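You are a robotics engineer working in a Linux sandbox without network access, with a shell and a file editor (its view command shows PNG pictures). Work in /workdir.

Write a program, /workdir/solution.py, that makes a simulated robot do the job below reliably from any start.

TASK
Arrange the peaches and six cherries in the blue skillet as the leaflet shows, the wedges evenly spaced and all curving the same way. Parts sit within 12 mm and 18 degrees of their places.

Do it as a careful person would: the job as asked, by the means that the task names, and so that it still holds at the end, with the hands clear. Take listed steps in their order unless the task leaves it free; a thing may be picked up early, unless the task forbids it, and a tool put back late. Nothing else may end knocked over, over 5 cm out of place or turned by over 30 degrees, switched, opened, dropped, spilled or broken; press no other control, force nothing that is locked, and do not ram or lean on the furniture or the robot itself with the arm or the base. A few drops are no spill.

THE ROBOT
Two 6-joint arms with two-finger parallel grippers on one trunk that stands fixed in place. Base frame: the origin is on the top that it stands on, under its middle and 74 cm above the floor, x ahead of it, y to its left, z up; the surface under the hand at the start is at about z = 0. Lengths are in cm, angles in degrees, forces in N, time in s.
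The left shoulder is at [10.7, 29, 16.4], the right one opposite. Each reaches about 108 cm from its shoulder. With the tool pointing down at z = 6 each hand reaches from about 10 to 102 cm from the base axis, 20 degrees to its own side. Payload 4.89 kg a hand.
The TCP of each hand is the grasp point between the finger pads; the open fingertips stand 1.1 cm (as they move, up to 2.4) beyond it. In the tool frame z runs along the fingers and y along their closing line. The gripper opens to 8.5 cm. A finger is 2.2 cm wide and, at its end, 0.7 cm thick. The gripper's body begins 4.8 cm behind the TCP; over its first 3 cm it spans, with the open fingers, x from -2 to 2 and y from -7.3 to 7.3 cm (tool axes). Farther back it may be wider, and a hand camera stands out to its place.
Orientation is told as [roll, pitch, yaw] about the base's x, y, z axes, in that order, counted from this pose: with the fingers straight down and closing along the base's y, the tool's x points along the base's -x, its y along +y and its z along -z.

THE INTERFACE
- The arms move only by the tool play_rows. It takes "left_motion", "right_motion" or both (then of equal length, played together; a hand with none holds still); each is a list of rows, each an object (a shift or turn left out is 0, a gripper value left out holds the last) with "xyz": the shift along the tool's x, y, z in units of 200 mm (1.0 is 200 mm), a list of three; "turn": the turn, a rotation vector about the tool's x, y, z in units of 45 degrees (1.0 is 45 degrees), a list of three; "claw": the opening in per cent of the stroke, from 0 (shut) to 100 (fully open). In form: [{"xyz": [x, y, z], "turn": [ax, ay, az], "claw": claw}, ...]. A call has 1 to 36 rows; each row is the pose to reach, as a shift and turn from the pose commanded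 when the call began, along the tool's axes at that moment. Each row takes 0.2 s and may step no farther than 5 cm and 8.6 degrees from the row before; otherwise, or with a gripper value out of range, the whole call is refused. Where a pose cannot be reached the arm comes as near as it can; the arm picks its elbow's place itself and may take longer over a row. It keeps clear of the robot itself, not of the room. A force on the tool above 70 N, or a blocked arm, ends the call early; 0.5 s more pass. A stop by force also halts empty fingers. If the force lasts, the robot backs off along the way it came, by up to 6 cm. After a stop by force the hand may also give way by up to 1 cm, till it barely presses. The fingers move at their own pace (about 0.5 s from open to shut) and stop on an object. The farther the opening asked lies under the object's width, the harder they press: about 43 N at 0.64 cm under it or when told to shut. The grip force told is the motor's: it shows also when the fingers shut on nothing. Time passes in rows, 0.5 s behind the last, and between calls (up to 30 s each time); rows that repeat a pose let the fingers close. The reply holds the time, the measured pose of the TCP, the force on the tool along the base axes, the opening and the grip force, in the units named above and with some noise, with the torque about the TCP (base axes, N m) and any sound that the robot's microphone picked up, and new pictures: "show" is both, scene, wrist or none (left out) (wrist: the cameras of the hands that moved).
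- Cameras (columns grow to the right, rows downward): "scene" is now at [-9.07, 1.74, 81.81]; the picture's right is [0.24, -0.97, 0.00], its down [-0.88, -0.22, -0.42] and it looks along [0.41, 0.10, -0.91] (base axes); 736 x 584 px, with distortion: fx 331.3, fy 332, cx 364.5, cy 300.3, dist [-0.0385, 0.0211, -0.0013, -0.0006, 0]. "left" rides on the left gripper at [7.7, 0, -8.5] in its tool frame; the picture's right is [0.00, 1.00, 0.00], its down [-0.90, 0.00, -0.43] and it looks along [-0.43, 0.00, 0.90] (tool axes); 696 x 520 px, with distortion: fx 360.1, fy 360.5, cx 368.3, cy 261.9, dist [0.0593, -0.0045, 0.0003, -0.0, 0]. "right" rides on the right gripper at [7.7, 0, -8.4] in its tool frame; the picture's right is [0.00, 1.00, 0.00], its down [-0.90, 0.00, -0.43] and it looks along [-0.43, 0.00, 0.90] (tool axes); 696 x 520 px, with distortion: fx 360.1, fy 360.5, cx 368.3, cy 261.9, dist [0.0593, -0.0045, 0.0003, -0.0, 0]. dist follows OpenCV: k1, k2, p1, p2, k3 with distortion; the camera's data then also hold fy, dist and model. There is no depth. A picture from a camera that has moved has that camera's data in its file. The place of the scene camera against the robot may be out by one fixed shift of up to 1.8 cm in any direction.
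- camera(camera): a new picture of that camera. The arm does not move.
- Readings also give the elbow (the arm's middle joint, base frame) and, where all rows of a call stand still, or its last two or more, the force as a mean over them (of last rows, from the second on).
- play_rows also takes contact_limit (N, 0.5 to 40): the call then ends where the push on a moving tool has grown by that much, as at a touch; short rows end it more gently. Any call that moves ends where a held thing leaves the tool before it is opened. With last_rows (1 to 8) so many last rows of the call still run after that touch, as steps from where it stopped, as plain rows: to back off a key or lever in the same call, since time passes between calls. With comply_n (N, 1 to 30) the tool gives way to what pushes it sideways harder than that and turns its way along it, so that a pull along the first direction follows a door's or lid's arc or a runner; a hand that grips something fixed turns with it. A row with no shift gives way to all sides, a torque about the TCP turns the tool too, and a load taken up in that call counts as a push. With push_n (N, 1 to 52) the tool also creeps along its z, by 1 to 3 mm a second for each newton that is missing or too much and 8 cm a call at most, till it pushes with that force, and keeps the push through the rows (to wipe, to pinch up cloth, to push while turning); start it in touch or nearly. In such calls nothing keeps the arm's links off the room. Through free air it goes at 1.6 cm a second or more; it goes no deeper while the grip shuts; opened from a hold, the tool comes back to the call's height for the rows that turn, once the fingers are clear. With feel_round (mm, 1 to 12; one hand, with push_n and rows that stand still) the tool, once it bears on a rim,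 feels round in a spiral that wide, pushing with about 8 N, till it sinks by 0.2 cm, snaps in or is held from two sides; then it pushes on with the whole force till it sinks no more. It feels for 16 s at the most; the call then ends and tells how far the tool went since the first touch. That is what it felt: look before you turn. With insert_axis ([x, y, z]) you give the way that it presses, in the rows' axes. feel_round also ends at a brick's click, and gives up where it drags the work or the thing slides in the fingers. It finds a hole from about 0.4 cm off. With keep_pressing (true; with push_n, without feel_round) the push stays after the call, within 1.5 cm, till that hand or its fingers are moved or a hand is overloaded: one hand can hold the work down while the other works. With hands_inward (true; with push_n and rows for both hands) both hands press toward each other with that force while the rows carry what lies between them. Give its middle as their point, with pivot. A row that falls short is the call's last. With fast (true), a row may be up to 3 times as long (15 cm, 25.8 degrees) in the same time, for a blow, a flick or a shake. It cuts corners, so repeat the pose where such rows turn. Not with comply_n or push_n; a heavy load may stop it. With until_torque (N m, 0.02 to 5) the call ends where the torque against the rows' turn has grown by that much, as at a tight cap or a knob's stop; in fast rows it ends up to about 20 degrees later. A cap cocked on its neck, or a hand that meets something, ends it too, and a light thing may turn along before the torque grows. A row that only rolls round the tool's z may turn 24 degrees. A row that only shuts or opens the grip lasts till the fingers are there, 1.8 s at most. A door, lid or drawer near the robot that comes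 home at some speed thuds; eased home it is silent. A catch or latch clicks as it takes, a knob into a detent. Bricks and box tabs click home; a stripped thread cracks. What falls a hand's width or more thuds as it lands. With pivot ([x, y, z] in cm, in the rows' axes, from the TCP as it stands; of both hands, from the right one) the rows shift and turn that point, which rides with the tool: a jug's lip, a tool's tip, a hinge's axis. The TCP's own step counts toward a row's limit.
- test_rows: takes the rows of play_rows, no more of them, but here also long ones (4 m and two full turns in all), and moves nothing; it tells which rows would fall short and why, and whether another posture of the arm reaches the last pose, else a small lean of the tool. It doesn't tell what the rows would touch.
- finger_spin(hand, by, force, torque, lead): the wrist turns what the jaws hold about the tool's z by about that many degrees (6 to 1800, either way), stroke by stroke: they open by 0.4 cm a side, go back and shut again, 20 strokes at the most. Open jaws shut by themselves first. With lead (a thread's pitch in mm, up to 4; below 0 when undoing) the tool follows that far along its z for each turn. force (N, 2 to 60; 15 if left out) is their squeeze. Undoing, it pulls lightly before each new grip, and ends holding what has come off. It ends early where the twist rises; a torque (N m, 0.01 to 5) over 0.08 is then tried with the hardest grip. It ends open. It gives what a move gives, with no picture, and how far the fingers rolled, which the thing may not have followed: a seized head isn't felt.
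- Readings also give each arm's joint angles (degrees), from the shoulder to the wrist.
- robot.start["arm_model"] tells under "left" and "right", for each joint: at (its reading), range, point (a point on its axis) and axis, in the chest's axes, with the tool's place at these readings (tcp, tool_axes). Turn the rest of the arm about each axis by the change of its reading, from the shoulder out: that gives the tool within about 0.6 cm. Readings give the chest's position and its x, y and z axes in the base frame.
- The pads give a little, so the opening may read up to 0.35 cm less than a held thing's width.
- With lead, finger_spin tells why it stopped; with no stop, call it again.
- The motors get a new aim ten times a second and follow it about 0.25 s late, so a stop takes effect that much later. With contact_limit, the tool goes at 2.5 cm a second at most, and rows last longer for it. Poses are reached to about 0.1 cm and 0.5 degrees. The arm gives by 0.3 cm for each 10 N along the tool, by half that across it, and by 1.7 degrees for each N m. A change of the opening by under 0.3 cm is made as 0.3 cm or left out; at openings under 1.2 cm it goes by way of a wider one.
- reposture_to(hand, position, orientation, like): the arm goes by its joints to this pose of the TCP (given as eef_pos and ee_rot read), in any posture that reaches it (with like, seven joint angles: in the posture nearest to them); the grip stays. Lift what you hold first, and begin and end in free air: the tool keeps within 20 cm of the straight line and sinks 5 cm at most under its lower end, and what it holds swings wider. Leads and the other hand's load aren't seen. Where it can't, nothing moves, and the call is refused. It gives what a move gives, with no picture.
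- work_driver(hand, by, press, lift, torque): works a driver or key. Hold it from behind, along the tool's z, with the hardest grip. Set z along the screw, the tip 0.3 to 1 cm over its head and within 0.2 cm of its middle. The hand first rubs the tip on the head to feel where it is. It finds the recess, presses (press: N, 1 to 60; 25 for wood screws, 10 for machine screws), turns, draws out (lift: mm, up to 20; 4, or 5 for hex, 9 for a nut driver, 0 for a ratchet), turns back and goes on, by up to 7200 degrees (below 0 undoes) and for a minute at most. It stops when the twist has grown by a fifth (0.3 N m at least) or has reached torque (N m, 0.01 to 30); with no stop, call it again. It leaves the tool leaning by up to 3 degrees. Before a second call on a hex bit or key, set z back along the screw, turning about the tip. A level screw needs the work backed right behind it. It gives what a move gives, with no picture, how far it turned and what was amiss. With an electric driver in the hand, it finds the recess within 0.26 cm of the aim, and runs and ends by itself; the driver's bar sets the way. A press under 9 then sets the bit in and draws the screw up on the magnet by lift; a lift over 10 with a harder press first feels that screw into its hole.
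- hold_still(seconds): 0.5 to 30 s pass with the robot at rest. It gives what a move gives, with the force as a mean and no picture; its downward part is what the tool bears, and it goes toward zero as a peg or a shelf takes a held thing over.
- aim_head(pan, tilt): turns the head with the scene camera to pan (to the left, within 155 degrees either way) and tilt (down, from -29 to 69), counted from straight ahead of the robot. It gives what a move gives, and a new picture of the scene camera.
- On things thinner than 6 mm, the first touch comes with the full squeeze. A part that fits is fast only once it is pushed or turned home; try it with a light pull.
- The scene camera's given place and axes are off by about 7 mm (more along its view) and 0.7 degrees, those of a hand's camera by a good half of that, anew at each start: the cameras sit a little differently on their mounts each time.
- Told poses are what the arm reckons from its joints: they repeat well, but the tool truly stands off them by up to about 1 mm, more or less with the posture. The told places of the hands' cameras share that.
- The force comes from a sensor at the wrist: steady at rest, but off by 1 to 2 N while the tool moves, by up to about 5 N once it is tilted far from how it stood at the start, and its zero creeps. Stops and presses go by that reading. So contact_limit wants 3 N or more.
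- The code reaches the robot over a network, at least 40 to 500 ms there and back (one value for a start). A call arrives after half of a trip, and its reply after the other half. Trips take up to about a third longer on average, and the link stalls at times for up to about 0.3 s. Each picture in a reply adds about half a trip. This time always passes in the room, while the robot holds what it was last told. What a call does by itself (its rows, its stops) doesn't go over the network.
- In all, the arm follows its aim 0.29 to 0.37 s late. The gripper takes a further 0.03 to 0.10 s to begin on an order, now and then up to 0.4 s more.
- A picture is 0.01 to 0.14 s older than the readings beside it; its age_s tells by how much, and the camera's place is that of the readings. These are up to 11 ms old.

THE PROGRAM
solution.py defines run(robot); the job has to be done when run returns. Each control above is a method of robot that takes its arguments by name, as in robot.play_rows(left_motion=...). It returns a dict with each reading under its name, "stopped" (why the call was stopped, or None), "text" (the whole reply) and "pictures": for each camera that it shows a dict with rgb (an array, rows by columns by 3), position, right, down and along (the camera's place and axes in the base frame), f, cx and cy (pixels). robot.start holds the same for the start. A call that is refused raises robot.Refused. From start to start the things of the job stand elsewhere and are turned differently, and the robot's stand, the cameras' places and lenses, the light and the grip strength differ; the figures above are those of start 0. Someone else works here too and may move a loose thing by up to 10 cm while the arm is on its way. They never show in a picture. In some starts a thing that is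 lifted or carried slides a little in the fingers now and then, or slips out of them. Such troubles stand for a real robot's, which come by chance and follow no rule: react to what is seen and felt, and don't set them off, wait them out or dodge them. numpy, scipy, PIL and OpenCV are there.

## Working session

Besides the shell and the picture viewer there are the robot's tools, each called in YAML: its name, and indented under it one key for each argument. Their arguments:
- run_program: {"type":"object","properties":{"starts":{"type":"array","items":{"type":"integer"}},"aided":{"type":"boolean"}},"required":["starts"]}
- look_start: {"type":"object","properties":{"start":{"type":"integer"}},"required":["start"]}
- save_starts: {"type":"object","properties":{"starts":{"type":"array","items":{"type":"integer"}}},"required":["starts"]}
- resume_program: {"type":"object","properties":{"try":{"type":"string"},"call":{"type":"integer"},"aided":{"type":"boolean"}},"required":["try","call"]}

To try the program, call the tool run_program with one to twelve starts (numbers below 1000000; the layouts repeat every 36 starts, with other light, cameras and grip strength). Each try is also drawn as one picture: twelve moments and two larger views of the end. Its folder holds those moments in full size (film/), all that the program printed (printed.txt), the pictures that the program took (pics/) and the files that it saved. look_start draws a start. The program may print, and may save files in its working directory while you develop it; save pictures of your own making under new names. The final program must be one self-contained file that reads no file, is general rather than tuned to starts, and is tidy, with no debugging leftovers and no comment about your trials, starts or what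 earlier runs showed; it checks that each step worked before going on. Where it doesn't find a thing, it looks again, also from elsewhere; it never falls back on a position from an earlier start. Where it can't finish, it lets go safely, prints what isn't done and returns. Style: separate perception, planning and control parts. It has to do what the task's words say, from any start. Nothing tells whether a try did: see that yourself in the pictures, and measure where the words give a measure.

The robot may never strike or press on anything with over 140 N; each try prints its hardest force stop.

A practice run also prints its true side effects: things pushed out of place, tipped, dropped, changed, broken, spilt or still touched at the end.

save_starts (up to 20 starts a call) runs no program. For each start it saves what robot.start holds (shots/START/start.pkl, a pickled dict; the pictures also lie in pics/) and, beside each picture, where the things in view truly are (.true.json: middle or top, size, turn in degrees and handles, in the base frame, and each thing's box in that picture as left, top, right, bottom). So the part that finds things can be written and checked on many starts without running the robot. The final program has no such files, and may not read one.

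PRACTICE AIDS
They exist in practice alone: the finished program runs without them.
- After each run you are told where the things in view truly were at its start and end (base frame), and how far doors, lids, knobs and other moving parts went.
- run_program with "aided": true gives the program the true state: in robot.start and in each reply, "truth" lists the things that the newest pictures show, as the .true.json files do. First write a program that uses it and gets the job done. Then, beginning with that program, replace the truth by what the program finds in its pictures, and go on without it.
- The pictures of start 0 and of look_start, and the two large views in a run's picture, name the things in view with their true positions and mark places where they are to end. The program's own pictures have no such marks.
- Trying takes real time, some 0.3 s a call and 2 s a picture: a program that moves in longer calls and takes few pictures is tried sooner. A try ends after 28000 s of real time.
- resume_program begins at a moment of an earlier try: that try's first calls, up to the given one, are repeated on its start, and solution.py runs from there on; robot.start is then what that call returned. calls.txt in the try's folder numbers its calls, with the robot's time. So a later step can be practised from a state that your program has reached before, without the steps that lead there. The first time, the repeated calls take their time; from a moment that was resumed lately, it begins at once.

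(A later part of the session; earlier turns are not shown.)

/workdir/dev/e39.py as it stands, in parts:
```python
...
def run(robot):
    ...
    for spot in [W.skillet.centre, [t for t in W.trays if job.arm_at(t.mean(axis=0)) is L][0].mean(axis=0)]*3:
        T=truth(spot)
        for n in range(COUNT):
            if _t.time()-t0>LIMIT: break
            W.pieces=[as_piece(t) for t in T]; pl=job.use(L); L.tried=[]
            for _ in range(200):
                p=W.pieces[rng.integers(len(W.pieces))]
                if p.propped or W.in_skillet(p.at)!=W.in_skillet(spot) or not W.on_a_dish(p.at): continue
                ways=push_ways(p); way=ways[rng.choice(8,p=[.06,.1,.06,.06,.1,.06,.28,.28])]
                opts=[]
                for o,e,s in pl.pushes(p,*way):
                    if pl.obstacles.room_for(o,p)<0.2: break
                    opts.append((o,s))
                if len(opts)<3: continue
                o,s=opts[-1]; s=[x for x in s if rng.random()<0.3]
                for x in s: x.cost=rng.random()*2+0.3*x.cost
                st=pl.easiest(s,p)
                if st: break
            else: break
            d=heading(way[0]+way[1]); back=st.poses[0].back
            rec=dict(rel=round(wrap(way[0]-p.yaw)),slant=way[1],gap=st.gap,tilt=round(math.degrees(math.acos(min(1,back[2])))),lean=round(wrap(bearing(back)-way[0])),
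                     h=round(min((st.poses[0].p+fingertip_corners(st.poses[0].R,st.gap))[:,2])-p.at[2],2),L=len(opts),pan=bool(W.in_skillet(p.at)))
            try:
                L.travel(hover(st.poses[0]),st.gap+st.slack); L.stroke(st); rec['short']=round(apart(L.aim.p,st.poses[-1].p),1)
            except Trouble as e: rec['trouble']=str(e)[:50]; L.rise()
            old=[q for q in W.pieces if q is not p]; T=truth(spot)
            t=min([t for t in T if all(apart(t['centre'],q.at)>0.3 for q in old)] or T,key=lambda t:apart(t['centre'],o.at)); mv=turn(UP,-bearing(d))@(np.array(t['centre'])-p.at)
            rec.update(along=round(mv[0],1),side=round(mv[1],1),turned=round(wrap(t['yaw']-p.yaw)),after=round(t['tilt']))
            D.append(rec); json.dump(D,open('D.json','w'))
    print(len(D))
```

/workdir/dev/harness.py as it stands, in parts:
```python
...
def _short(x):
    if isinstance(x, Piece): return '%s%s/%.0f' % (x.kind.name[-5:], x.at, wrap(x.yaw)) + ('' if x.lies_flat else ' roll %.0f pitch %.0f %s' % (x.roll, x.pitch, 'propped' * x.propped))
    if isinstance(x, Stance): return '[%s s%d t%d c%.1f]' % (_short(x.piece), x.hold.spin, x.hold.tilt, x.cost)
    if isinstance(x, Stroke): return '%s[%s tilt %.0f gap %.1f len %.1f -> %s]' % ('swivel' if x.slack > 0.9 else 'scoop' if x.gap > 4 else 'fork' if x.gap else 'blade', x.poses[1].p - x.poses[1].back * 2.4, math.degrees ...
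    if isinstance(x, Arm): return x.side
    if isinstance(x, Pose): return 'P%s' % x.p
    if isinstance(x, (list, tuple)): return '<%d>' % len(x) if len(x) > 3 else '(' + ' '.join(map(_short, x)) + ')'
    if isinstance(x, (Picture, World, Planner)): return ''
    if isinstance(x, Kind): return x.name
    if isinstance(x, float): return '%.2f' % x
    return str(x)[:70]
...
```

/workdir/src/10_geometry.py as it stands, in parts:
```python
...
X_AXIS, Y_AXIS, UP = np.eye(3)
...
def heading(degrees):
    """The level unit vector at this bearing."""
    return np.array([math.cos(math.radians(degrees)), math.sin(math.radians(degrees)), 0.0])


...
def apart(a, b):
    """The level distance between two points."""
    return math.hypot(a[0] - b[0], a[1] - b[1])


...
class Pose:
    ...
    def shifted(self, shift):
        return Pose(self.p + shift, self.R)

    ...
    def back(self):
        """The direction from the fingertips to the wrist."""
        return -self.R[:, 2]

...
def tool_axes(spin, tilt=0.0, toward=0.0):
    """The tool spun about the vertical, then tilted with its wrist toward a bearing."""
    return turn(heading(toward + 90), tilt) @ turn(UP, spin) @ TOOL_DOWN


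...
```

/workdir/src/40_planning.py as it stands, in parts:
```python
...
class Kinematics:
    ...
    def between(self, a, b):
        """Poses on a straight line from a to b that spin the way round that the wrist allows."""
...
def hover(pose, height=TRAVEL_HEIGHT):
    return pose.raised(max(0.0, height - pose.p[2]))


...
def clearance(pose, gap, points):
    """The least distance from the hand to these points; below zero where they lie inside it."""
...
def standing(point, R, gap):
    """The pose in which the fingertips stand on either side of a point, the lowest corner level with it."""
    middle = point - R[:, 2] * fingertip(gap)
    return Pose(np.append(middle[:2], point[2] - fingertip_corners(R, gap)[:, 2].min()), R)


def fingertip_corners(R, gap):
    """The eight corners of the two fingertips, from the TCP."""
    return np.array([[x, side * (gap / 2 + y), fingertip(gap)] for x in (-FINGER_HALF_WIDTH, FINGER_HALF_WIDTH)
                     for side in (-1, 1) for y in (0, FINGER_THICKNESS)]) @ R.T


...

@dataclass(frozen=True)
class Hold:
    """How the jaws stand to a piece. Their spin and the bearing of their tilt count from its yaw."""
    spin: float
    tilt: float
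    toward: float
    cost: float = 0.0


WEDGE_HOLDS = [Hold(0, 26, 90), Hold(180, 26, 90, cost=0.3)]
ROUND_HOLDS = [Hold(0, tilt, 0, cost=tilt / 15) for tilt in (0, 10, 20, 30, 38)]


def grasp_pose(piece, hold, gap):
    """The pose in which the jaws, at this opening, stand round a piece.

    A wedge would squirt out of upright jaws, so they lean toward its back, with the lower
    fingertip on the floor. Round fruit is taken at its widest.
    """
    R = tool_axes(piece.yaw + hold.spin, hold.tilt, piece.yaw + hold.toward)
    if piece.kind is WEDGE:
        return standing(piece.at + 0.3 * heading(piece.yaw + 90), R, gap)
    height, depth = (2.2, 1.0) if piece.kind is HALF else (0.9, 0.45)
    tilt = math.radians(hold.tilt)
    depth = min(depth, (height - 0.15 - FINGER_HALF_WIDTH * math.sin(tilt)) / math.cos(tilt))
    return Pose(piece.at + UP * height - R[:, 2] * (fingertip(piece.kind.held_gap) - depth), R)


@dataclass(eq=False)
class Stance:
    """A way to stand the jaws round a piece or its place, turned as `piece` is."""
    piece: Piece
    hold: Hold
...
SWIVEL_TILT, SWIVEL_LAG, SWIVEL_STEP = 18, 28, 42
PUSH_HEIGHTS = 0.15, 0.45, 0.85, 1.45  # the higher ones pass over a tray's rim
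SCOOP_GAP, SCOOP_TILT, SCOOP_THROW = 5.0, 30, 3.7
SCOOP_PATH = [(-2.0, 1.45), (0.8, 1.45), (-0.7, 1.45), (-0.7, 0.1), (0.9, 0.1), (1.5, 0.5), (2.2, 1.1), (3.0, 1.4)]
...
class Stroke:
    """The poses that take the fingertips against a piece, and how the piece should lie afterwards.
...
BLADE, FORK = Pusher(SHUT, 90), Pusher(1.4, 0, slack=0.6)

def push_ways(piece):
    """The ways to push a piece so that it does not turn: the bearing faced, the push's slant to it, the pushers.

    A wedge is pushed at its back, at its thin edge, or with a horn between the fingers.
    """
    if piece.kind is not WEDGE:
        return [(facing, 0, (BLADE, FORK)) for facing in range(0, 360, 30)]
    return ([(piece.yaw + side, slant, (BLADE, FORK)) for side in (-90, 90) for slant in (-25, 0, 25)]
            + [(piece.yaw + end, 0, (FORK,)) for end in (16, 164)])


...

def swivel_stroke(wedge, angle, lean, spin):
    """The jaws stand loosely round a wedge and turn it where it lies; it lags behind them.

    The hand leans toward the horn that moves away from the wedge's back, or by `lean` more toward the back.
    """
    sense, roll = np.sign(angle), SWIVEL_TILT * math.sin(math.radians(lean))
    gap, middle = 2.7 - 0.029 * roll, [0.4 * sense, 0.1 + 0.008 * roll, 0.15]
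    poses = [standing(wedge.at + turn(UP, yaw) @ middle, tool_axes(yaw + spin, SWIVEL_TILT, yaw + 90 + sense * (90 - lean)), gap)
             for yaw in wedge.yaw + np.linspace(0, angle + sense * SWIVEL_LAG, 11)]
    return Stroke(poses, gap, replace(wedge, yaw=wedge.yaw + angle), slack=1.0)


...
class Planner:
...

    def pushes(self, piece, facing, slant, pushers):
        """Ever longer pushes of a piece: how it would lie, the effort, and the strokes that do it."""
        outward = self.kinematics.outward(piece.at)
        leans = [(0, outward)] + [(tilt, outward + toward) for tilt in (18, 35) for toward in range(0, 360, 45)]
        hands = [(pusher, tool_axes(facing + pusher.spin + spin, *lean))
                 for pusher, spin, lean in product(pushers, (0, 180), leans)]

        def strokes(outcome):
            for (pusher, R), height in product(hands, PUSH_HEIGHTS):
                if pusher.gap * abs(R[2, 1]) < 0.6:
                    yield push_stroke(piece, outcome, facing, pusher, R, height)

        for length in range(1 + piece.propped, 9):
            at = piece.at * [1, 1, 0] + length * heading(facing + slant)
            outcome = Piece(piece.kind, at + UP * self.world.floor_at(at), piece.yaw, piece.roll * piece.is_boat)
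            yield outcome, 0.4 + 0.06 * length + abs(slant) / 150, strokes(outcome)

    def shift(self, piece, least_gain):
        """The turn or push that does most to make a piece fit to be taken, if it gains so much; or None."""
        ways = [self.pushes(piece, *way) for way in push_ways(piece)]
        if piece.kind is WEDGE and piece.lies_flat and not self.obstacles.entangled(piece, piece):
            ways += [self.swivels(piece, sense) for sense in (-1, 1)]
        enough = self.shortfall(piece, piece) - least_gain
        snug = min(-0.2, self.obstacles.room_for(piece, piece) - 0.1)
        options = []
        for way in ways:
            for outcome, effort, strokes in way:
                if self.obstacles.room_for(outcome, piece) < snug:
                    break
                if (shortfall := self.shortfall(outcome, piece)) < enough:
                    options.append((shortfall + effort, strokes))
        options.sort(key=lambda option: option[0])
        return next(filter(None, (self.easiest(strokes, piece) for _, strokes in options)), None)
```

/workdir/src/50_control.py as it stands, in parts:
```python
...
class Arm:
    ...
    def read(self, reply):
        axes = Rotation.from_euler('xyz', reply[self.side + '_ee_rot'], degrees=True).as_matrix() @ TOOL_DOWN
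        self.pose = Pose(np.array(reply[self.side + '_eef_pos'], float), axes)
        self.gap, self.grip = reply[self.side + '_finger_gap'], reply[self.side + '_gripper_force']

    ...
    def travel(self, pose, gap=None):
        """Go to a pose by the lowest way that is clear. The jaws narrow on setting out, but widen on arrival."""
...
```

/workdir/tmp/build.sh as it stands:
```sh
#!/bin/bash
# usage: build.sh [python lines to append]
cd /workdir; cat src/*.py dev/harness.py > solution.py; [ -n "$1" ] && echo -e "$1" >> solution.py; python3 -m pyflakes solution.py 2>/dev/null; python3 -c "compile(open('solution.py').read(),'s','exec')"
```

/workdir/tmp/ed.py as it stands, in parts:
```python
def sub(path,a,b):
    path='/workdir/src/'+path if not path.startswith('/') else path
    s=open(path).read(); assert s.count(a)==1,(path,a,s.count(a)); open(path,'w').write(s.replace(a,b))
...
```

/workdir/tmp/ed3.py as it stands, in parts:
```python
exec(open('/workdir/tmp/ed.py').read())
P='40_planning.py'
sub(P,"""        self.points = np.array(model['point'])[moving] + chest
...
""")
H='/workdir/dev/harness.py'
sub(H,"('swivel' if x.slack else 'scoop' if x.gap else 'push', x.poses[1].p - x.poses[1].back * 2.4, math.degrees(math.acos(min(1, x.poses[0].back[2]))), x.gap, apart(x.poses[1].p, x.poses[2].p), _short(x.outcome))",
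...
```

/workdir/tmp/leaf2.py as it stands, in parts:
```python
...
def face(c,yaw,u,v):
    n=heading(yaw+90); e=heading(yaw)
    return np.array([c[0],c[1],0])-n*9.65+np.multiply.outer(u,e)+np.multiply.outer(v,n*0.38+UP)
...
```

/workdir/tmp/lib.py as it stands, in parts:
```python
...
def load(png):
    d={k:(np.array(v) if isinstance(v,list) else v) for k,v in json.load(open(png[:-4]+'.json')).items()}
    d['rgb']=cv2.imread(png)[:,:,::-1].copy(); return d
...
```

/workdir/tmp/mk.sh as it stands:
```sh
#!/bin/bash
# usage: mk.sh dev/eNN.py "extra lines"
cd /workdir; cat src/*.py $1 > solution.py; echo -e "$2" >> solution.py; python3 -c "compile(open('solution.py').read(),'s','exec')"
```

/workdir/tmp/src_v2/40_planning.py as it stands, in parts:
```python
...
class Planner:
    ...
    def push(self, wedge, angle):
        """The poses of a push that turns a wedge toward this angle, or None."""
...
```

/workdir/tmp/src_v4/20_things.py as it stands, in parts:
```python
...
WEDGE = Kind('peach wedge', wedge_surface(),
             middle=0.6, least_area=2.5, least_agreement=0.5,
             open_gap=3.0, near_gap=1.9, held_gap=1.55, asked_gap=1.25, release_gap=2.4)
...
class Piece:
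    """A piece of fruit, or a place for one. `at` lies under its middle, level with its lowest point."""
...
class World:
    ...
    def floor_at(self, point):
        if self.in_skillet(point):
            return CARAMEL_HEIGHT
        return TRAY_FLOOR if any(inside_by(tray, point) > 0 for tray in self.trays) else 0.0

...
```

```bash
cd /workdir && python3 - <<'EOF'
import json,glob
D=sum([json.load(open(f)) for f in glob.glob('runs/049_*/D.json')],[])
D.sort(key=lambda d:(abs(abs(d['rel'])-90)>10,d['rel'],d['gap'],abs(d['slant'])))
for d in D: print(*[f"{d.get(k)}" if i else f"{d[k]:4}" for i,k in enumerate(('rel','slant','gap','tilt','lean','h','L','pan'))],'|',d.get('short'),d['along'],d['side'],d['turned'],d['after'],d.get('trouble',''))
EOF
```

```text
 -90 0 0.0 18 -159 0.45 5 True | 0.0 4.7 0.2 -7 25 
 -90 0 0.0 18 -17 0.15 5 True | 0.0 4.9 0.1 -3 25 
 -90 0 0.0 18 40 0.15 5 True | 0.0 4.9 -0.3 2 24 
 -90 -25 0.0 0 12 0.15 8 True | 0.0 3.1 2.2 14 25 
 -90 -25 0.0 18 93 0.85 8 True | 5.8 2.4 0.5 7 25 
 -90 -25 0.0 0 -109 0.45 8 True | 0.0 3.4 2.3 16 24 
 -90 -25 0.0 18 88 0.15 3 False | 0.0 2.5 1.0 3 25 
 -90 -25 0.0 18 49 0.45 4 False | 0.0 3.1 1.2 4 25 
 -90 25 0.0 0 132 0.15 3 True | 0.0 1.7 -1.2 0 25 
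 -90 -25 0.0 18 131 0.15 6 False | 0.0 3.6 2.2 13 25 
 -90 -25 0.0 18 173 0.15 8 True | 0.0 4.2 2.2 26 25 
 -90 25 0.0 18 104 1.45 5 False | 2.8 1.0 -0.2 -2 25 
 -90 0 1.4 18 26 0.45 8 True | 0.7 7.9 -0.1 -2 25 
 -90 0 1.4 18 -89 0.15 5 True | 0.0 4.9 -0.1 2 25 
 -90 0 1.4 0 132 0.45 4 True | 0.0 3.9 0.0 0 25 
 -90 -25 1.4 18 -39 0.85 3 False | 0.0 2.7 0.6 6 25 
 -90 25 1.4 0 -101 0.15 4 True | 0.0 3.8 -0.4 -4 25 
  90 0 0.0 0 79 0.15 8 True | 2.5 5.9 -0.1 -1 25 
  90 0 0.0 18 21 0.45 8 True | 7.2 0.9 0.0 -1 25 
  90 0 0.0 18 -132 0.15 8 False | 5.8 2.3 -0.0 3 25 
  90 0 0.0 18 -177 0.85 8 False | 7.3 0.7 -0.2 -1 25 
  90 0 0.0 18 -56 0.15 8 True | 5.9 2.0 -0.0 3 24 
  90 0 0.0 18 44 0.15 8 True | 6.8 1.2 0.0 -1 25 
  90 0 0.0 18 4 0.15 8 False | 6.7 1.2 -0.1 -2 25 
  90 0 0.0 18 39 0.15 6 True | 4.3 1.6 0.1 -1 25 
  90 -25 0.0 18 -8 0.45 8 True | 5.4 2.5 0.3 2 25 
  90 -25 0.0 18 -119 1.45 5 False | 4.6 -0.7 0.0 -4 24 
  90 -25 0.0 0 105 0.85 4 False | 2.9 1.3 0.0 -6 25 
  90 -25 0.0 18 45 0.45 6 True | 0.0 5.2 0.9 1 24 
  90 0 1.4 35 -145 1.45 8 False | 5.2 2.2 0.2 0 25 
  90 0 1.4 18 -158 0.15 8 False | 6.1 2.2 -0.0 -2 25 
  90 0 1.4 18 178 0.85 8 True | 5.9 2.2 0.1 0 25 
  90 0 1.4 0 -170 1.45 8 True | 6.2 2.0 -0.0 0 25 
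  90 0 1.4 18 41 0.15 8 True | 7.6 0.8 -0.1 -2 25 
  90 25 1.4 18 -65 0.45 3 False | 0.0 2.9 0.0 0 25 
  90 -25 1.4 0 89 0.15 3 False | 0.6 2.9 0.2 0 25 
  90 25 1.4 35 -139 1.45 3 False | 0.6 1.9 0.2 -5 25 
  90 -25 1.4 18 79 0.15 6 True | 2.4 3.9 0.3 -10 25 
  90 -25 1.4 0 88 0.85 3 False | 1.6 1.8 0.1 -2 25 
  90 -25 1.4 18 127 0.15 4 True | 1.0 3.2 -0.0 -1 25 
  16 0 1.4 18 -127 0.85 8 False | 3.8 1.4 -0.2 5 25 
  16 0 1.4 18 -36 0.85 8 False | 5.4 1.2 -0.3 -1 25 
  16 0 1.4 18 122 1.45 3 True | 0.0 0.1 -0.1 0 25 
  16 0 1.4 18 165 1.45 8 False | 0.0 0.7 -0.2 -1 25 
  16 0 1.4 18 56 0.85 7 False | 4.7 0.8 -0.5 1 25 
  16 0 1.4 18 -14 0.85 8 False | 5.8 1.3 -0.3 0 25 
  16 0 1.4 18 77 1.45 3 False | 0.0 0.1 -0.0 0 25 
  16 0 1.4 18 32 1.45 3 False | 0.0 0.1 -0.1 0 25 
  16 0 1.4 35 26 0.15 4 False | 0.0 3.1 -0.7 -5 25 
  16 0 1.4 18 30 0.45 3 True | 0.0 1.5 -0.5 3 24 
  16 0 1.4 18 110 0.45 4 True | 0.5 1.2 -0.4 3 25 
  16 0 1.4 18 -126 1.45 8 False | 0.0 0.0 0.0 0 25 
  16 0 1.4 35 37 0.85 3 False | 0.0 0.7 -0.4 0 25 
  16 0 1.4 18 9 0.85 3 False | 0.3 0.9 -0.4 1 25 
  16 0 1.4 18 -73 0.15 8 False | 6.8 1.3 -0.3 0 25 
  16 0 1.4 18 -97 0.85 3 False | 0.0 0.5 -0.1 0 25 
  16 0 1.4 18 63 0.85 8 False | 0.0 1.4 -0.4 7 25 
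 164 0 1.4 18 -141 1.45 6 True | 0.0 0.1 0.0 0 25 
 164 0 1.4 35 -6 1.45 6 True | 0.0 0.3 0.1 1 25 
 164 0 1.4 18 173 1.45 8 True | 0.0 0.0 0.0 0 25 
 164 0 1.4 18 53 1.45 5 True | 0.0 0.0 0.0 0 25 
 164 0 1.4 18 -29 0.85 4 False | 1.1 1.5 0.4 -3 25 
 164 0 1.4 18 87 0.45 3 False | 0.4 2.0 0.4 0 25 
 164 0 1.4 18 -178 1.45 8 True | 0.0 0.7 0.2 -2 25 
 164 0 1.4 18 138 0.85 8 True | 3.3 1.8 0.3 -3 25 
 164 0 1.4 18 173 1.45 8 True | 0.0 0.2 0.1 1 25 
 164 0 1.4 18 140 0.15 8 True | 5.2 1.7 0.3 -2 25 
 164 0 1.4 0 13 1.45 3 False | 0.0 0.7 0.3 2 25 
 164 0 1.4 18 89 0.15 8 True | 4.8 3.2 0.2 2 25 
 164 0 1.4 18 82 0.85 3 True | 0.0 0.4 0.1 1 24 
 164 0 1.4 18 -71 1.45 8 True | 0.0 0.3 0.1 1 24 
 164 0 1.4 18 -27 1.45 8 True | 0.0 0.6 0.1 1 24 
 164 0 1.4 0 -124 1.45 7 True | 3.6 0.9 0.4 -3 25 
 164 0 1.4 18 140 1.45 8 True | 0.0 0.0 0.0 0 24 
 164 0 1.4 35 -45 0.45 8 True | 3.8 2.0 0.6 -10 25 
 164 0 1.4 18 -165 1.45 8 True | 0.0 0.4 0.1 1 25 
 164 0 1.4 18 -80 1.45 8 True | 0.0 0.0 0.0 0 25 
 164 0 1.4 18 10 0.15 7 True | 5.3 1.8 0.2 0 25 
 164 0 1.4 18 24 0.85 6 False | 2.6 1.7 0.4 0 25 
```

```bash
cd /workdir && python3 - <<'EOF'
s=open('dev/e39.py').read()
s=s.replace("p=[.06,.1,.06,.06,.1,.06,.28,.28]","p=[0,0,0,0,.4,0,.3,.3]")
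s=s.replace("o,s=opts[-1]; s=[x for x in s if rng.random()<0.3]","opts=opts[:6]; o,s=opts[-1]; s=[x for x in s if rng.random()<0.5 and x.poses[0].back[2]>0.9 and min((x.poses[0].p+fingertip_corners(x.poses[0].R,x.gap))[:,2])-p.at[2]<0.2]")
s=s.replace("            try:\n                L.travel(hover(st.poses[0])","""            mode=MODES[rng.integers(len(MODES))]; rec['mode']=mode; a=st.poses[1]; Ln=len(opts); rise,peck,backoff=mode
            k=max(1,round(Ln/peck)); way_=[st.poses[0],a]; lag=rise*0.8
            for i in range(k):
                way_+=[a.shifted(d*(Ln*(i+1)/k+lag)+UP*rise),a.shifted(d*(Ln*(i+1)/k-backoff)+UP*rise*0.5),a.shifted(d*(Ln*(i+1)/k-backoff))]
            st.poses=way_[:-1]
            try:
                L.travel(hover(st.poses[0])""")
open('dev/e40.py','w').write(s)
EOF
tmp/mk.sh dev/e40.py "SEED=1; COUNT=8; LIMIT=800; MODES=[(1.0,9,0.3),(0.6,9,0.3),(0.0,0.8,0.6),(0.6,2.0,0.4),(0.4,1.2,0.4)]"
```

```text
(no output)
```

run_program:
  starts: [0,13,15]
  aided: true

```text
start 0: the program ran to its end; ended at 660 s after 384 calls; force stops 0; side effects: none; picture: runs/050_start0/film.png
truly, at the start (base frame, cm): peach wedge middle [35.4, 42.4, 1.1], turned -12.0 degrees; peach wedge middle [34.2, 37.0, 1.1], turned -8.0 degrees; peach wedge middle [33.1, 31.6, 1.1], turned -18.0 degrees; peach wedge middle [31.9, 26.2, 1.1], turned -9.0 degrees; peach wedge middle [30.7, 20.9, 1.1], turned -11.0 degrees; peach wedge middle [44.4, 40.4, 1.1], turned -18.0 degrees; peach wedge middle [43.2, 35.0, 1.1], turned -7.0 degrees; peach wedge middle [42.1, 29.6, 1.1], turned -15.0 degrees; peach wedge middle [40.9, 24.3, 1.1], turned -15.0 degrees; peach wedge middle [39.7, 18.9, 1.1], turned -7.0 degrees; peach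 half middle [14.7, -14.0, 1.7], turned -54.0 degrees; candied cherry middle [16.3, -20.4, 1.3], turned -54.0 degrees; candied cherry middle [18.9, -24.0, 1.3], turned -4.0 degrees; candied cherry middle [21.4, -27.6, 1.3], turned 46.0 degrees; candied cherry middle [20.2, -17.6, 1.3], turned 96.0 degrees; candied cherry middle [22.8, -21.2, 1.3], turned 146.0 degrees
truly, at the end (base frame, cm): peach wedge middle [43.2, 41.8, 1.1], turned -23.0 degrees; peach wedge middle [37.7, 37.2, 1.1], turned -13.0 degrees; peach wedge middle [36.5, 34.4, 1.1], turned -8.0 degrees; peach wedge middle [38.0, 29.1, 1.1], turned -28.0 degrees; peach wedge middle [32.1, 23.6, 1.1], turned -12.0 degrees; peach wedge middle [40.5, 3.0, 1.5], turned -85.0 degrees; peach wedge middle [43.2, 35.0, 1.1], turned -7.0 degrees; peach wedge middle [42.9, 32.1, 1.1], turned -28.0 degrees; peach wedge middle [26.7, -0.7, 1.5], turned 144.0 degrees; peach wedge middle [41.1, -1.1, 1.5], turned 18.0 degrees; peach half middle [14.7, -14.0, 1.7], turned -54.0 degrees; candied cherry middle [16.3, -20.4, 1.3], turned -54.0 degrees; candied cherry middle [18.9, -24.0, 1.3], turned -4.0 degrees; candied cherry middle [21.4, -27.6, 1.3], turned 46.0 degrees; candied cherry middle [20.2, -17.6, 1.3], turned 96.0 degrees; candied cherry middle [22.8, -21.2, 1.3], turned 146.0 degrees
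19

start 13: the program ran to its end; ended at 655 s after 465 calls; force stops 0; side effects: none; picture: runs/050_start13/film.png
truly, at the start (base frame, cm): peach wedge middle [34.7, 39.4, 1.1], turned 2.0 degrees; peach wedge middle [34.9, 33.9, 1.1], turned 7.0 degrees; peach wedge middle [35.2, 28.4, 1.1], turned -4.0 degrees; peach wedge middle [35.4, 22.9, 1.1], turned 6.0 degrees; peach wedge middle [35.7, 17.4, 1.1], turned 4.0 degrees; peach wedge middle [43.9, 39.8, 1.1], turned -3.0 degrees; peach wedge middle [44.1, 34.3, 1.1], turned 8.0 degrees; peach wedge middle [44.4, 28.8, 1.1], turned 0.0 degrees; peach wedge middle [44.6, 23.3, 1.1], turned 0.0 degrees; peach wedge middle [44.8, 17.8, 1.1], turned 8.0 degrees; peach half middle [24.8, -20.9, 1.7], turned -93.0 degrees; candied cherry middle [22.0, -26.9, 1.3], turned -93.0 degrees; candied cherry middle [21.8, -31.3, 1.3], turned -43.0 degrees; candied cherry middle [21.6, -35.7, 1.3], turned 7.0 degrees; candied cherry middle [26.8, -27.2, 1.3], turned 57.0 degrees; candied cherry middle [26.6, -31.6, 1.3], turned 107.0 degrees
truly, at the end (base frame, cm): peach wedge middle [35.7, 39.5, 1.1], turned 2.0 degrees; peach wedge middle [35.2, 34.3, 1.1], turned 0.0 degrees; peach wedge middle [37.3, 30.9, 1.1], turned -1.0 degrees; peach wedge middle [37.4, 26.6, 1.1], turned 20.0 degrees; peach wedge middle [35.9, 19.6, 1.1], turned -4.0 degrees; peach wedge middle [44.0, 39.9, 1.1], turned -9.0 degrees; peach wedge middle [43.0, 37.0, 1.1], turned 11.0 degrees; peach wedge middle [40.4, -10.8, 1.5], turned -103.0 degrees; peach wedge middle [26.5, -7.8, 1.5], turned 121.0 degrees; peach wedge middle [39.5, 4.6, 1.5], turned 19.0 degrees; peach half middle [24.8, -20.9, 1.7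], turned -93.0 degrees; candied cherry middle [22.0, -26.9, 1.3], turned -93.0 degrees; candied cherry middle [21.8, -31.3, 1.3], turned -43.0 degrees; candied cherry middle [21.6, -35.7, 1.3], turned 7.0 degrees; candied cherry middle [26.8, -27.2, 1.3], turned 57.0 degrees; candied cherry middle [26.6, -31.6, 1.3], turned 107.0 degrees
26

start 15: the program ran to its end; ended at 666 s after 444 calls; force stops 0; side effects: none; picture: runs/050_start15/film.png
truly, at the start (base frame, cm): peach wedge middle [35.1, 52.9, 1.1], turned -2.0 degrees; peach wedge middle [34.9, 47.4, 1.1], turned 2.0 degrees; peach wedge middle [34.7, 42.0, 1.1], turned -8.0 degrees; peach wedge middle [34.5, 36.5, 1.1], turned 1.0 degrees; peach wedge middle [34.3, 31.0, 1.1], turned -1.0 degrees; peach wedge middle [44.3, 52.6, 1.1], turned -8.0 degrees; peach wedge middle [44.1, 47.1, 1.1], turned 3.0 degrees; peach wedge middle [43.9, 41.6, 1.1], turned -5.0 degrees; peach wedge middle [43.7, 36.1, 1.1], turned -5.0 degrees; peach wedge middle [43.5, 30.6, 1.1], turned 3.0 degrees; peach half middle [18.3, -15.2, 1.7], turned -65.0 degrees; candied cherry middle [18.8, -21.8, 1.3], turned -65.0 degrees; candied cherry middle [20.7, -25.8, 1.3], turned -15.0 degrees; candied cherry middle [22.5, -29.8, 1.3], turned 35.0 degrees; candied cherry middle [23.1, -19.8, 1.3], turned 85.0 degrees; candied cherry middle [25.0, -23.8, 1.3], turned 135.0 degrees
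truly, at the end (base frame, cm): peach wedge middle [35.1, 52.9, 1.1], turned -2.0 degrees; peach wedge middle [36.5, 47.6, 1.1], turned 4.0 degrees; peach wedge middle [35.3, 44.6, 1.1], turned -12.0 degrees; peach wedge middle [39.6, 37.2, 1.1], turned -6.0 degrees; peach wedge middle [34.2, 33.3, 1.1], turned 15.0 degrees; peach wedge middle [37.1, 16.6, 1.5], turned 19.0 degrees; peach wedge middle [43.7, 10.8, 1.5], turned -111.0 degrees; peach wedge middle [44.7, 43.4, 1.1], turned -5.0 degrees; peach wedge middle [44.2, 40.5, 1.1], turned -7.0 degrees; peach wedge middle [25.3, 4.3, 1.5], turned 136.0 degrees; peach half middle [18.3, -15.2, 1.7], turned -65.0 degrees; candied cherry middle [18.8, -21.8, 1.3], turned -65.0 degrees; candied cherry middle [20.7, -25.8, 1.3], turned -15.0 degrees; candied cherry middle [22.5, -29.8, 1.3], turned 35.0 degrees; candied cherry middle [23.1, -19.8, 1.3], turned 85.0 degrees; candied cherry middle [25.0, -23.8, 1.3], turned 135.0 degrees
24
```

```bash
cd /workdir && python3 - <<'EOF'
import json,glob
D=sum([json.load(open(f)) for f in glob.glob('runs/050_*/D.json')],[])
D.sort(key=lambda d:(abs(abs(d['rel'])-90)>10,d['mode'],d['rel'],d['gap'],abs(d['slant'])))
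for d in D: print(*[f"{d.get(k)}" if i else f"{d[k]:4}" for i,k in enumerate(('rel','mode','gap','tilt','lean','L','pan'))],'|',d.get('short'),d['along'],d['side'],d['turned'],d['after'],d.get('trouble',''))
EOF
```

```text
  90 [0.0, 0.8, 0.6] 0.0 18 -153 6 True | 1.7 3.8 0.1 6 24 
  90 [0.0, 0.8, 0.6] 0.0 18 -28 6 False | 3.1 2.5 -0.1 -1 25 
  90 [0.0, 0.8, 0.6] 0.0 0 86 3 False | 0.9 2.3 -0.1 -5 25 
  90 [0.0, 0.8, 0.6] 1.4 18 158 6 False | 2.4 3.7 -0.1 -7 25 
  90 [0.4, 1.2, 0.4] 0.0 18 -139 6 True | 0.0 5.2 0.2 12 25 
  90 [0.4, 1.2, 0.4] 0.0 18 80 6 True | 2.7 3.1 0.0 -7 25 
  90 [0.4, 1.2, 0.4] 1.4 18 -132 3 True | 0.0 2.5 0.1 13 25 
  90 [0.4, 1.2, 0.4] 1.4 18 131 3 False | 0.0 2.5 -0.2 -13 25 
  90 [0.6, 2.0, 0.4] 0.0 18 -151 6 True | 0.0 5.4 0.2 8 25 
  90 [0.6, 2.0, 0.4] 0.0 18 159 4 True | 0.0 3.4 -0.0 -6 25 
  90 [0.6, 2.0, 0.4] 0.0 18 129 6 True | 0.0 5.3 -0.2 -13 25 
  90 [0.6, 2.0, 0.4] 0.0 18 176 6 True | 0.0 5.6 0.1 -1 25 
  90 [0.6, 9, 0.3] 0.0 18 -110 3 False | 0.0 2.4 0.2 16 25 
  90 [0.6, 9, 0.3] 0.0 18 8 3 False | 0.0 2.7 -0.2 -4 25 
  90 [0.6, 9, 0.3] 0.0 18 -84 6 False | 4.5 1.7 -0.0 1 25 
  90 [0.6, 9, 0.3] 0.0 18 176 5 False | 0.0 4.4 -0.1 -2 25 
  90 [0.6, 9, 0.3] 0.0 0 72 6 True | 0.0 6.0 -0.0 1 25 
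  90 [0.6, 9, 0.3] 0.0 18 -154 3 False | 0.0 2.3 0.1 7 25 
  90 [0.6, 9, 0.3] 0.0 18 159 3 False | 0.0 2.5 -0.1 -6 25 
  90 [0.6, 9, 0.3] 1.4 18 -138 3 False | 0.0 2.5 0.2 12 25 
  90 [0.6, 9, 0.3] 1.4 18 38 4 True | 0.0 3.6 -0.2 -8 25 
  90 [1.0, 9, 0.3] 0.0 18 -90 4 True | 0.0 3.6 0.1 14 25 
  90 [1.0, 9, 0.3] 0.0 0 -168 6 True | 4.8 1.5 0.0 0 25 
  90 [1.0, 9, 0.3] 0.0 18 -125 4 False | 0.0 3.3 0.2 15 25 
  90 [1.0, 9, 0.3] 1.4 18 130 5 True | 0.5 4.0 -0.2 -28 25 
  16 [0.0, 0.8, 0.6] 1.4 18 27 4 False | 0.0 3.4 -0.4 -4 25 
  16 [0.0, 0.8, 0.6] 1.4 18 -26 3 False | 0.0 2.8 -0.2 -1 25 
 164 [0.0, 0.8, 0.6] 1.4 18 40 3 True | 0.0 0.3 0.1 1 25 
 164 [0.0, 0.8, 0.6] 1.4 18 -150 4 False | 0.1 1.9 0.4 -4 25 
 164 [0.0, 0.8, 0.6] 1.4 18 158 3 False | 2.4 0.5 0.1 -3 25 
 164 [0.0, 0.8, 0.6] 1.4 18 58 5 True | 0.0 4.4 0.4 5 25 
  16 [0.4, 1.2, 0.4] 1.4 18 77 6 True | 1.6 2.7 -0.6 5 25 
  16 [0.4, 1.2, 0.4] 1.4 18 -54 3 False | 0.0 1.9 -0.4 0 25 
  16 [0.4, 1.2, 0.4] 1.4 18 17 6 False | 0.0 5.1 -0.8 -7 25 
  16 [0.4, 1.2, 0.4] 1.4 18 -25 6 False | 0.0 5.4 -0.7 -12 25 
  16 [0.4, 1.2, 0.4] 1.4 18 -3 6 False | 0.0 5.6 -0.5 -8 25 
  16 [0.4, 1.2, 0.4] 1.4 18 -86 4 False | 1.8 2.2 -0.3 -3 25 
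  16 [0.4, 1.2, 0.4] 1.4 18 170 6 False | 2.7 1.2 -0.4 1 25 
  16 [0.4, 1.2, 0.4] 1.4 18 39 6 False | 4.1 1.7 -0.4 2 25 
  16 [0.4, 1.2, 0.4] 1.4 18 82 3 False | 0.0 1.2 -0.4 2 25 
  16 [0.4, 1.2, 0.4] 1.4 18 -113 3 False | 0.0 1.0 -0.2 0 25 
 164 [0.4, 1.2, 0.4] 1.4 18 110 4 False | 1.7 1.2 0.4 -1 25 
 164 [0.4, 1.2, 0.4] 1.4 18 7 6 True | 0.0 5.4 0.5 7 25 
 164 [0.4, 1.2, 0.4] 1.4 18 146 6 True | 1.6 2.9 0.3 -1 25 
 164 [0.4, 1.2, 0.4] 1.4 18 150 3 True | 0.0 1.2 0.3 -2 25 
 164 [0.4, 1.2, 0.4] 1.4 0 10 3 False | 3.1 0.0 -0.2 -1 25 
  16 [0.6, 2.0, 0.4] 1.4 18 83 6 False | 2.3 1.6 -0.4 2 25 
  16 [0.6, 2.0, 0.4] 1.4 18 -122 6 False | 4.4 0.4 -0.3 2 25 
 164 [0.6, 2.0, 0.4] 1.4 18 -1 6 True | 4.1 1.3 0.4 -3 24 
 164 [0.6, 2.0, 0.4] 1.4 18 87 3 False | 1.9 0.8 0.2 -1 25 
 164 [0.6, 2.0, 0.4] 1.4 18 39 6 True | None 0.0 0.0 0 25 a fingertip met something on its way down
  16 [0.6, 9, 0.3] 1.4 0 29 4 True | 0.4 2.7 -0.4 3 24 
  16 [0.6, 9, 0.3] 1.4 18 -135 6 False | 0.3 2.7 -0.3 4 25 
  16 [0.6, 9, 0.3] 1.4 18 -23 6 True | 1.8 3.6 -0.4 -1 25 
 164 [0.6, 9, 0.3] 1.4 18 17 6 True | 0.0 4.5 0.6 2 25 
 164 [0.6, 9, 0.3] 1.4 18 128 3 True | 0.0 0.4 0.2 -2 25 
 164 [0.6, 9, 0.3] 1.4 18 52 4 True | 1.2 1.8 0.4 0 25 
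 164 [0.6, 9, 0.3] 1.4 18 56 6 True | 0.3 4.4 0.4 4 25 
 164 [0.6, 9, 0.3] 1.4 18 104 6 True | 0.0 4.6 0.3 3 25 
 164 [0.6, 9, 0.3] 1.4 18 138 5 True | 0.0 2.0 0.4 -2 25 
 164 [0.6, 9, 0.3] 1.4 18 -74 4 False | 0.5 1.2 0.4 -5 25 
 164 [0.6, 9, 0.3] 1.4 18 179 3 False | 0.1 0.5 0.3 -3 25 
  16 [1.0, 9, 0.3] 1.4 18 -84 3 False | 0.0 0.9 -0.3 0 25 
  16 [1.0, 9, 0.3] 1.4 18 -112 6 False | 0.2 1.1 -0.2 11 25 
 164 [1.0, 9, 0.3] 1.4 18 52 3 True | 0.0 0.7 0.3 -3 25 
 164 [1.0, 9, 0.3] 1.4 18 49 6 True | 0.1 1.3 -0.1 -2 25 
 164 [1.0, 9, 0.3] 1.4 18 -130 4 True | 0.0 0.7 0.4 -2 25 
 164 [1.0, 9, 0.3] 1.4 18 -38 3 True | 0.0 0.9 0.5 -3 25 
 164 [1.0, 9, 0.3] 1.4 18 43 6 True | 0.1 2.6 0.2 -5 25 
```

```bash
cd /workdir && cat > tmp/ed4.py <<'EOF'
exec(open('/workdir/tmp/ed.py').read())
P='40_planning.py'
sub(P,"PUSH_HEIGHTS = 0.15, 0.45, 0.85, 1.45  # the higher ones pass over a tray's rim\n","PECK_LENGTH, PECK_RISE = 1.2, 0.45\n")
between(P,"def push_ways(piece):","def swivel_stroke",'''@dataclass(frozen=True)
class Push:
    """A way to push a piece without turning it. The fingers face a bearing from its yaw, and go at a slant to that."""
    facing: float
    effort: float
    slant: float = 0.0
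    pushers: tuple = BLADE, FORK
    heights: tuple = 0.15, 0.45, 0.85, 1.45  # the higher ones pass over a tray's rim
    worth_of_leaning_ahead: float = 0.0


ROUND_PUSHES = [Push(facing, effort=0.4) for facing in range(0, 360, 30)]
WEDGE_PUSHES = ([Push(-90, effort=0.4), Push(90, effort=0.6)]
                + [Push(side, 0.8, slant, (FORK,)) for side in (-90, 90) for slant in (-25, 25)]
                + [Push(horn, 1.1, 0, (FORK,), (0.15, 0.45), worth_of_leaning_ahead=3.5) for horn in (16, 164)])


def push_stroke(piece, outcome, push, pusher, R, height):
    """A push by fingers that are set as R. It goes in rising pecks, so that they do not jam on a sloping face."""
    ahead, start = heading(piece.yaw + push.facing), standing(piece.at + UP * height, R, pusher.gap)
    while (room := clearance(start, pusher.gap + pusher.slack, piece.points)) < 0.45:
        start = start.shifted(ahead * min(-0.1, room - 0.45))
    shift = (outcome.at - piece.at) * [1, 1, 0]
    poses = [start]
    for part in np.linspace(0, shift, 1 + math.ceil(np.linalg.norm(shift) / PECK_LENGTH))[1:]:
        poses += [start.shifted(part + 0.75 * ahead + UP * PECK_RISE), start.shifted(part)]
    unseen = ahead @ R[:, 0] < -0.5
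    return Stroke(poses, pusher.gap, outcome, pusher.slack,
                  cost=10 * (1 - start.back[2]) - push.worth_of_leaning_ahead * start.back @ ahead + 0.7 * unseen + height)


''')
between(P,"    def pushes(self","    def shift(self",'''    def pushes(self, piece, push):
        """Ever longer pushes of a piece: how it would lie, the effort, and the strokes that do it."""
        outward = self.kinematics.outward(piece.at)
        leans = [(0, outward)] + [(tilt, outward + toward) for tilt in (18, 35) for toward in range(0, 360, 45)]

        def strokes(outcome):
            for pusher, spin, lean, height in product(push.pushers, (0, 180), leans, push.heights):
                R = tool_axes(piece.yaw + push.facing + pusher.spin + spin, *lean)
                if pusher.gap * abs(R[2, 1]) < 0.6:
                    yield push_stroke(piece, outcome, push, pusher, R, height)

        for length in range(1 + piece.propped, 9):
            at = piece.at * [1, 1, 0] + length * heading(piece.yaw + push.facing + push.slant)
            outcome = Piece(piece.kind, at + UP * self.world.floor_at(at), piece.yaw, piece.roll * piece.is_boat)
            yield outcome, push.effort + 0.07 * length, strokes(outcome)

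''')
sub(P,"ways = [self.pushes(piece, *way) for way in push_ways(piece)]","ways = [self.pushes(piece, push) for push in (WEDGE_PUSHES if piece.kind is WEDGE else ROUND_PUSHES)]")
H='/workdir/dev/harness.py'
sub(H,"apart(x.poses[1].p, x.poses[-2].p)","apart(x.poses[0].p, x.poses[-1].p)")
EOF
python3 tmp/ed4.py && tmp/build.sh && (python3 tmp/n2.py 7 19 21 23 31 > tmp/o1.txt 2>&1 & python3 tmp/n2.py 30 33 34 35 > tmp/o2.txt 2>&1; wait; cat tmp/o1.txt tmp/o2.txt)
```

```text
7 h W(2.8,1.3) s-20 w s-20 w s-20 w s-30 w s-40 w s-25 s-30 w s-30 s-30 w FORK8 s-30 w c c c c c c 10s
19 h w w w W w w w s-20 w FORK8 w FORK8 s-20 w c c c c c 7s
21 h w s-20 w s-20 w s-20 w s-20 w s-40 w s-30 s-30 w s-25 s-30 w FORK8 s-20 w c c c c c c 10s
23 h w w W w w w w w s-40 w s-25 s-20 w c c c c c 4s
31 h w w w w w W w W s-20 w s-20 w c c c c FORK2 c 5s
30 h w s-20 w s-20 w s-20 w s-20 w s-40 w s-30 s-30 w s-25 s-30 w c c c c(0.6,2.6) c c 8s
33 h w s-20 w s-20 w s-40 w s-30 w s-40 w s-25 s-30 w s-25 s-30 w FORK8 s-40 w FORK8 s-25 s-30 w c c c c c 15s
34 h w s-20 w s-20 w s-40 w s-30 w s-40 w s-25 s-30 w s-25 s-30 w FORK8 s-40 w FORK8 s-25 s-20 W c c c c 15s
35 h w w w w w s-40 w s-25 s-30 w s-25 s-20 w s-25 s-20 w s-30 s-25 w c(2.8,1.4) c(3.8,1.6) c c c 8s
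```

```bash
cd /workdir && tmp/build.sh "INJECT['peach wedge']=0.5; MOST_TROUBLES=14; SEED=1\n_pat=World.pattern\nWorld.pattern=lambda self:_pat(self)[:2]"
```

```text
(no output)
```

run_program:
  starts: [0,6,19]
  aided: true

```text
start 0: the program ran to its end; ended at 1225 s after 1038 calls; force stops 0; side effects: pw wedge broken; picture: runs/051_start0/film.png
truly, at the start (base frame, cm): peach wedge middle [35.4, 42.4, 1.1], turned -12.0 degrees; peach wedge middle [34.2, 37.0, 1.1], turned -8.0 degrees; peach wedge middle [33.1, 31.6, 1.1], turned -18.0 degrees; peach wedge middle [31.9, 26.2, 1.1], turned -9.0 degrees; peach wedge middle [30.7, 20.9, 1.1], turned -11.0 degrees; peach wedge middle [44.4, 40.4, 1.1], turned -18.0 degrees; peach wedge middle [43.2, 35.0, 1.1], turned -7.0 degrees; peach wedge middle [42.1, 29.6, 1.1], turned -15.0 degrees; peach wedge middle [40.9, 24.3, 1.1], turned -15.0 degrees; peach wedge middle [39.7, 18.9, 1.1], turned -7.0 degrees; peach half middle [14.7, -14.0, 1.7], turned -54.0 degrees; candied cherry middle [16.3, -20.4, 1.3], turned -54.0 degrees; candied cherry middle [18.9, -24.0, 1.3], turned -4.0 degrees; candied cherry middle [21.4, -27.6, 1.3], turned 46.0 degrees; candied cherry middle [20.2, -17.6, 1.3], turned 96.0 degrees; candied cherry middle [22.8, -21.2, 1.3], turned 146.0 degrees
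truly, at the end (base frame, cm): peach wedge middle [35.4, 42.4, 1.1], turned -12.0 degrees; peach wedge middle [34.2, 37.0, 1.1], turned -8.0 degrees; peach wedge middle [33.1, 31.6, 1.1], turned -18.0 degrees; peach wedge middle [31.9, 26.2, 1.1], turned -9.0 degrees; peach wedge middle [30.7, 20.9, 1.1], turned -11.0 degrees; peach wedge middle [36.2, -10.4, 1.5], turned -78.0 degrees; peach wedge middle [41.7, 6.0, 2.1], turned -34.0 degrees; peach wedge middle [40.6, 23.8, 1.1], turned 35.0 degrees; peach wedge middle [40.0, 13.6, 1.0], turned -26.0 degrees; peach wedge middle [40.5, -8.3, 1.5], turned -42.0 degrees; peach half middle [34.9, -2.8, 2.1], turned -74.0 degrees; candied cherry middle [16.3, -20.4, 1.3], turned -54.0 degrees; candied cherry middle [18.9, -24.0, 1.3], turned -4.0 degrees; candied cherry middle [21.4, -27.5, 1.3], turned 46.0 degrees; candied cherry middle [20.2, -17.6, 1.3], turned 96.0 degrees; candied cherry middle [22.8, -21.2, 1.3], turned 146.0 degrees
Trouble: the peach wedge slipped out of the jaws.
Trouble: the peach wedge slipped out of the jaws.
Trouble: the peach wedge slipped out of the jaws.
Trouble: the peach wedge slipped out of the jaws.
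Trouble: the peach wedge slipped out of the jaws.
Trouble: the peach wedge does not lie as it should.
Trouble: there is no way to bring a peach wedge.
Trouble: the peach wedge slipped out of the jaws.
Trouble: the peach wedge slipped out of the jaws.
Trouble: there is no way to bring a peach wedge.
Trouble: the peach wedge slipped out of the jaws.
Trouble: there is no way to bring a peach wedge.
Not done: 8 of 10 places for a peach wedge are not filled.
skillet [34.91 -3.06] -42.0 real 1491 cpu 108 drops 6

start 6: the program ran to its end; ended at 1346 s after 1126 calls; force stops 1, the hardest at 76 N; side effects: none; picture: runs/051_start6/film.png
truly, at the start (base frame, cm): peach wedge middle [30.2, 42.3, 1.1], turned -5.0 degrees; peach wedge middle [29.8, 36.8, 1.1], turned 0.0 degrees; peach wedge middle [29.3, 31.3, 1.1], turned -11.0 degrees; peach wedge middle [28.9, 25.8, 1.1], turned -1.0 degrees; peach wedge middle [28.4, 20.4, 1.1], turned -3.0 degrees; peach wedge middle [39.4, 41.5, 1.1], turned -10.0 degrees; peach wedge middle [38.9, 36.1, 1.1], turned 1.0 degrees; peach wedge middle [38.5, 30.6, 1.1], turned -7.0 degrees; peach wedge middle [38.0, 25.1, 1.1], turned -7.0 degrees; peach wedge middle [37.6, 19.6, 1.1], turned 1.0 degrees; peach half middle [26.5, -21.7, 1.7], turned -93.0 degrees; candied cherry middle [23.8, -27.7, 1.3], turned -93.0 degrees; candied cherry middle [23.5, -32.1, 1.3], turned -43.0 degrees; candied cherry middle [23.3, -36.5, 1.3], turned 7.0 degrees; candied cherry middle [28.6, -28.0, 1.3], turned 57.0 degrees; candied cherry middle [28.3, -32.4, 1.3], turned 107.0 degrees
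truly, at the end (base frame, cm): peach wedge middle [34.0, 13.7, 0.6], turned -2.0 degrees; peach wedge middle [35.7, 6.0, 1.5], turned -11.0 degrees; peach wedge middle [26.6, -10.0, 1.5], turned -114.0 degrees; peach wedge middle [28.9, 25.8, 1.1], turned -1.0 degrees; peach wedge middle [28.4, 20.4, 1.1], turned -4.0 degrees; peach wedge middle [24.3, 2.2, 1.5], turned -42.0 degrees; peach wedge middle [31.4, -10.6, 1.5], turned -78.0 degrees; peach wedge middle [44.6, 4.9, 0.6], turned -4.0 degrees; peach wedge middle [34.3, 11.2, 0.6], turned 2.0 degrees; peach wedge middle [35.6, -8.3, 1.5], turned -42.0 degrees; peach half middle [30.1, -2.8, 2.1], turned -77.0 degrees; candied cherry middle [23.8, -27.7, 1.3], turned -93.0 degrees; candied cherry middle [23.5, -32.1, 1.3], turned -43.0 degrees; candied cherry middle [23.3, -36.5, 1.3], turned 7.0 degrees; candied cherry middle [28.6, -28.0, 1.3], turned 57.0 degrees; candied cherry middle [28.3, -32.4, 1.3], turned 107.0 degrees
Trouble: the peach wedge slipped out of the jaws.
Trouble: the peach wedge slipped out of the jaws.
Trouble: the peach wedge slipped out of the jaws.
Trouble: the peach wedge slipped out of the jaws.
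Trouble: there is no room for the peach wedge.
Trouble: the peach wedge slipped out of the jaws.
Trouble: there is no room for the peach wedge.
Trouble: the peach wedge slipped out of the jaws.
Trouble: a fingertip met something on its way down.
Trouble: the peach wedge slipped out of the jaws.
Trouble: the peach wedge does not lie as it should.
Trouble: stopped in row 24 (left hand): the force on the tool passed its limit at 76 N (the readings are from after the stop); the commanded pose is now the measured one.
Trouble: a fingertip met something on its way down.
Trouble: a fingertip met something on its way down.
Trouble: a fingertip met something on its way down.
Not done: 6 of 10 places for a peach wedge are not filled.
skillet [29.88 -2.9 ] -42.1 real 1701 cpu 106 drops 6

start 19: the program ran to its end; ended at 4661 s after 3456 calls; force stops 0; side effects: none; picture: runs/051_start19/film.png
truly, at the start (base frame, cm): peach wedge middle [26.9, 53.6, 1.1], turned -20.0 degrees; peach wedge middle [25.0, 48.4, 1.1], turned -16.0 degrees; peach wedge middle [23.1, 43.3, 1.1], turned -26.0 degrees; peach wedge middle [21.2, 38.1, 1.1], turned -17.0 degrees; peach wedge middle [19.3, 33.0, 1.1], turned -19.0 degrees; peach wedge middle [35.5, 50.4, 1.1], turned -26.0 degrees; peach wedge middle [33.6, 45.2, 1.1], turned -15.0 degrees; peach wedge middle [31.7, 40.1, 1.1], turned -23.0 degrees; peach wedge middle [29.8, 34.9, 1.1], turned -23.0 degrees; peach wedge middle [27.9, 29.8, 1.1], turned -15.0 degrees; peach half middle [18.3, -14.7, 1.7], turned -95.0 degrees; candied cherry middle [15.3, -20.6, 1.3], turned -95.0 degrees; candied cherry middle [14.9, -25.0, 1.3], turned -45.0 degrees; candied cherry middle [14.5, -29.4, 1.3], turned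 5.0 degrees; candied cherry middle [20.1, -21.1, 1.3], turned 55.0 degrees; candied cherry middle [19.7, -25.5, 1.3], turned 105.0 degrees
truly, at the end (base frame, cm): peach wedge middle [36.4, -0.7, 1.5], turned -78.0 degrees; peach wedge middle [31.6, 16.3, 1.5], turned -105.0 degrees; peach wedge middle [23.1, 43.3, 1.1], turned -26.0 degrees; peach wedge middle [21.2, 38.1, 1.1], turned -17.0 degrees; peach wedge middle [19.3, 33.0, 1.1], turned -19.0 degrees; peach wedge middle [33.7, 14.4, 1.5], turned 98.0 degrees; peach wedge middle [40.4, 1.7, 1.5], turned -42.0 degrees; peach wedge middle [42.5, 6.0, 1.5], turned -5.0 degrees; peach wedge middle [26.6, 8.2, 2.1], turned -28.0 degrees; peach wedge middle [26.7, 22.0, 1.2], turned 3.0 degrees; peach half middle [34.8, 7.1, 2.1], turned -104.0 degrees; candied cherry middle [15.3, -20.6, 1.3], turned -95.0 degrees; candied cherry middle [14.9, -25.0, 1.3], turned -45.0 degrees; candied cherry middle [14.5, -29.4, 1.3], turned 5.0 degrees; candied cherry middle [20.1, -21.1, 1.3], turned 55.0 degrees; candied cherry middle [19.7, -25.5, 1.3], turned 105.0 degrees
Trouble: the peach wedge slipped out of the jaws.
Trouble: the jaws did not get the peach wedge.
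Trouble: the jaws did not get the peach wedge.
Trouble: the peach wedge slipped out of the jaws.
Trouble: the peach wedge slipped out of the jaws.
Trouble: the peach wedge slipped out of the jaws.
Trouble: the peach wedge slipped out of the jaws.
Trouble: a finger met something at the peach wedge.
Not done: 6 of 10 places for a peach wedge are not filled.
skillet [34.78  7.04] -42.1 real 5811 cpu 346 drops 5
```

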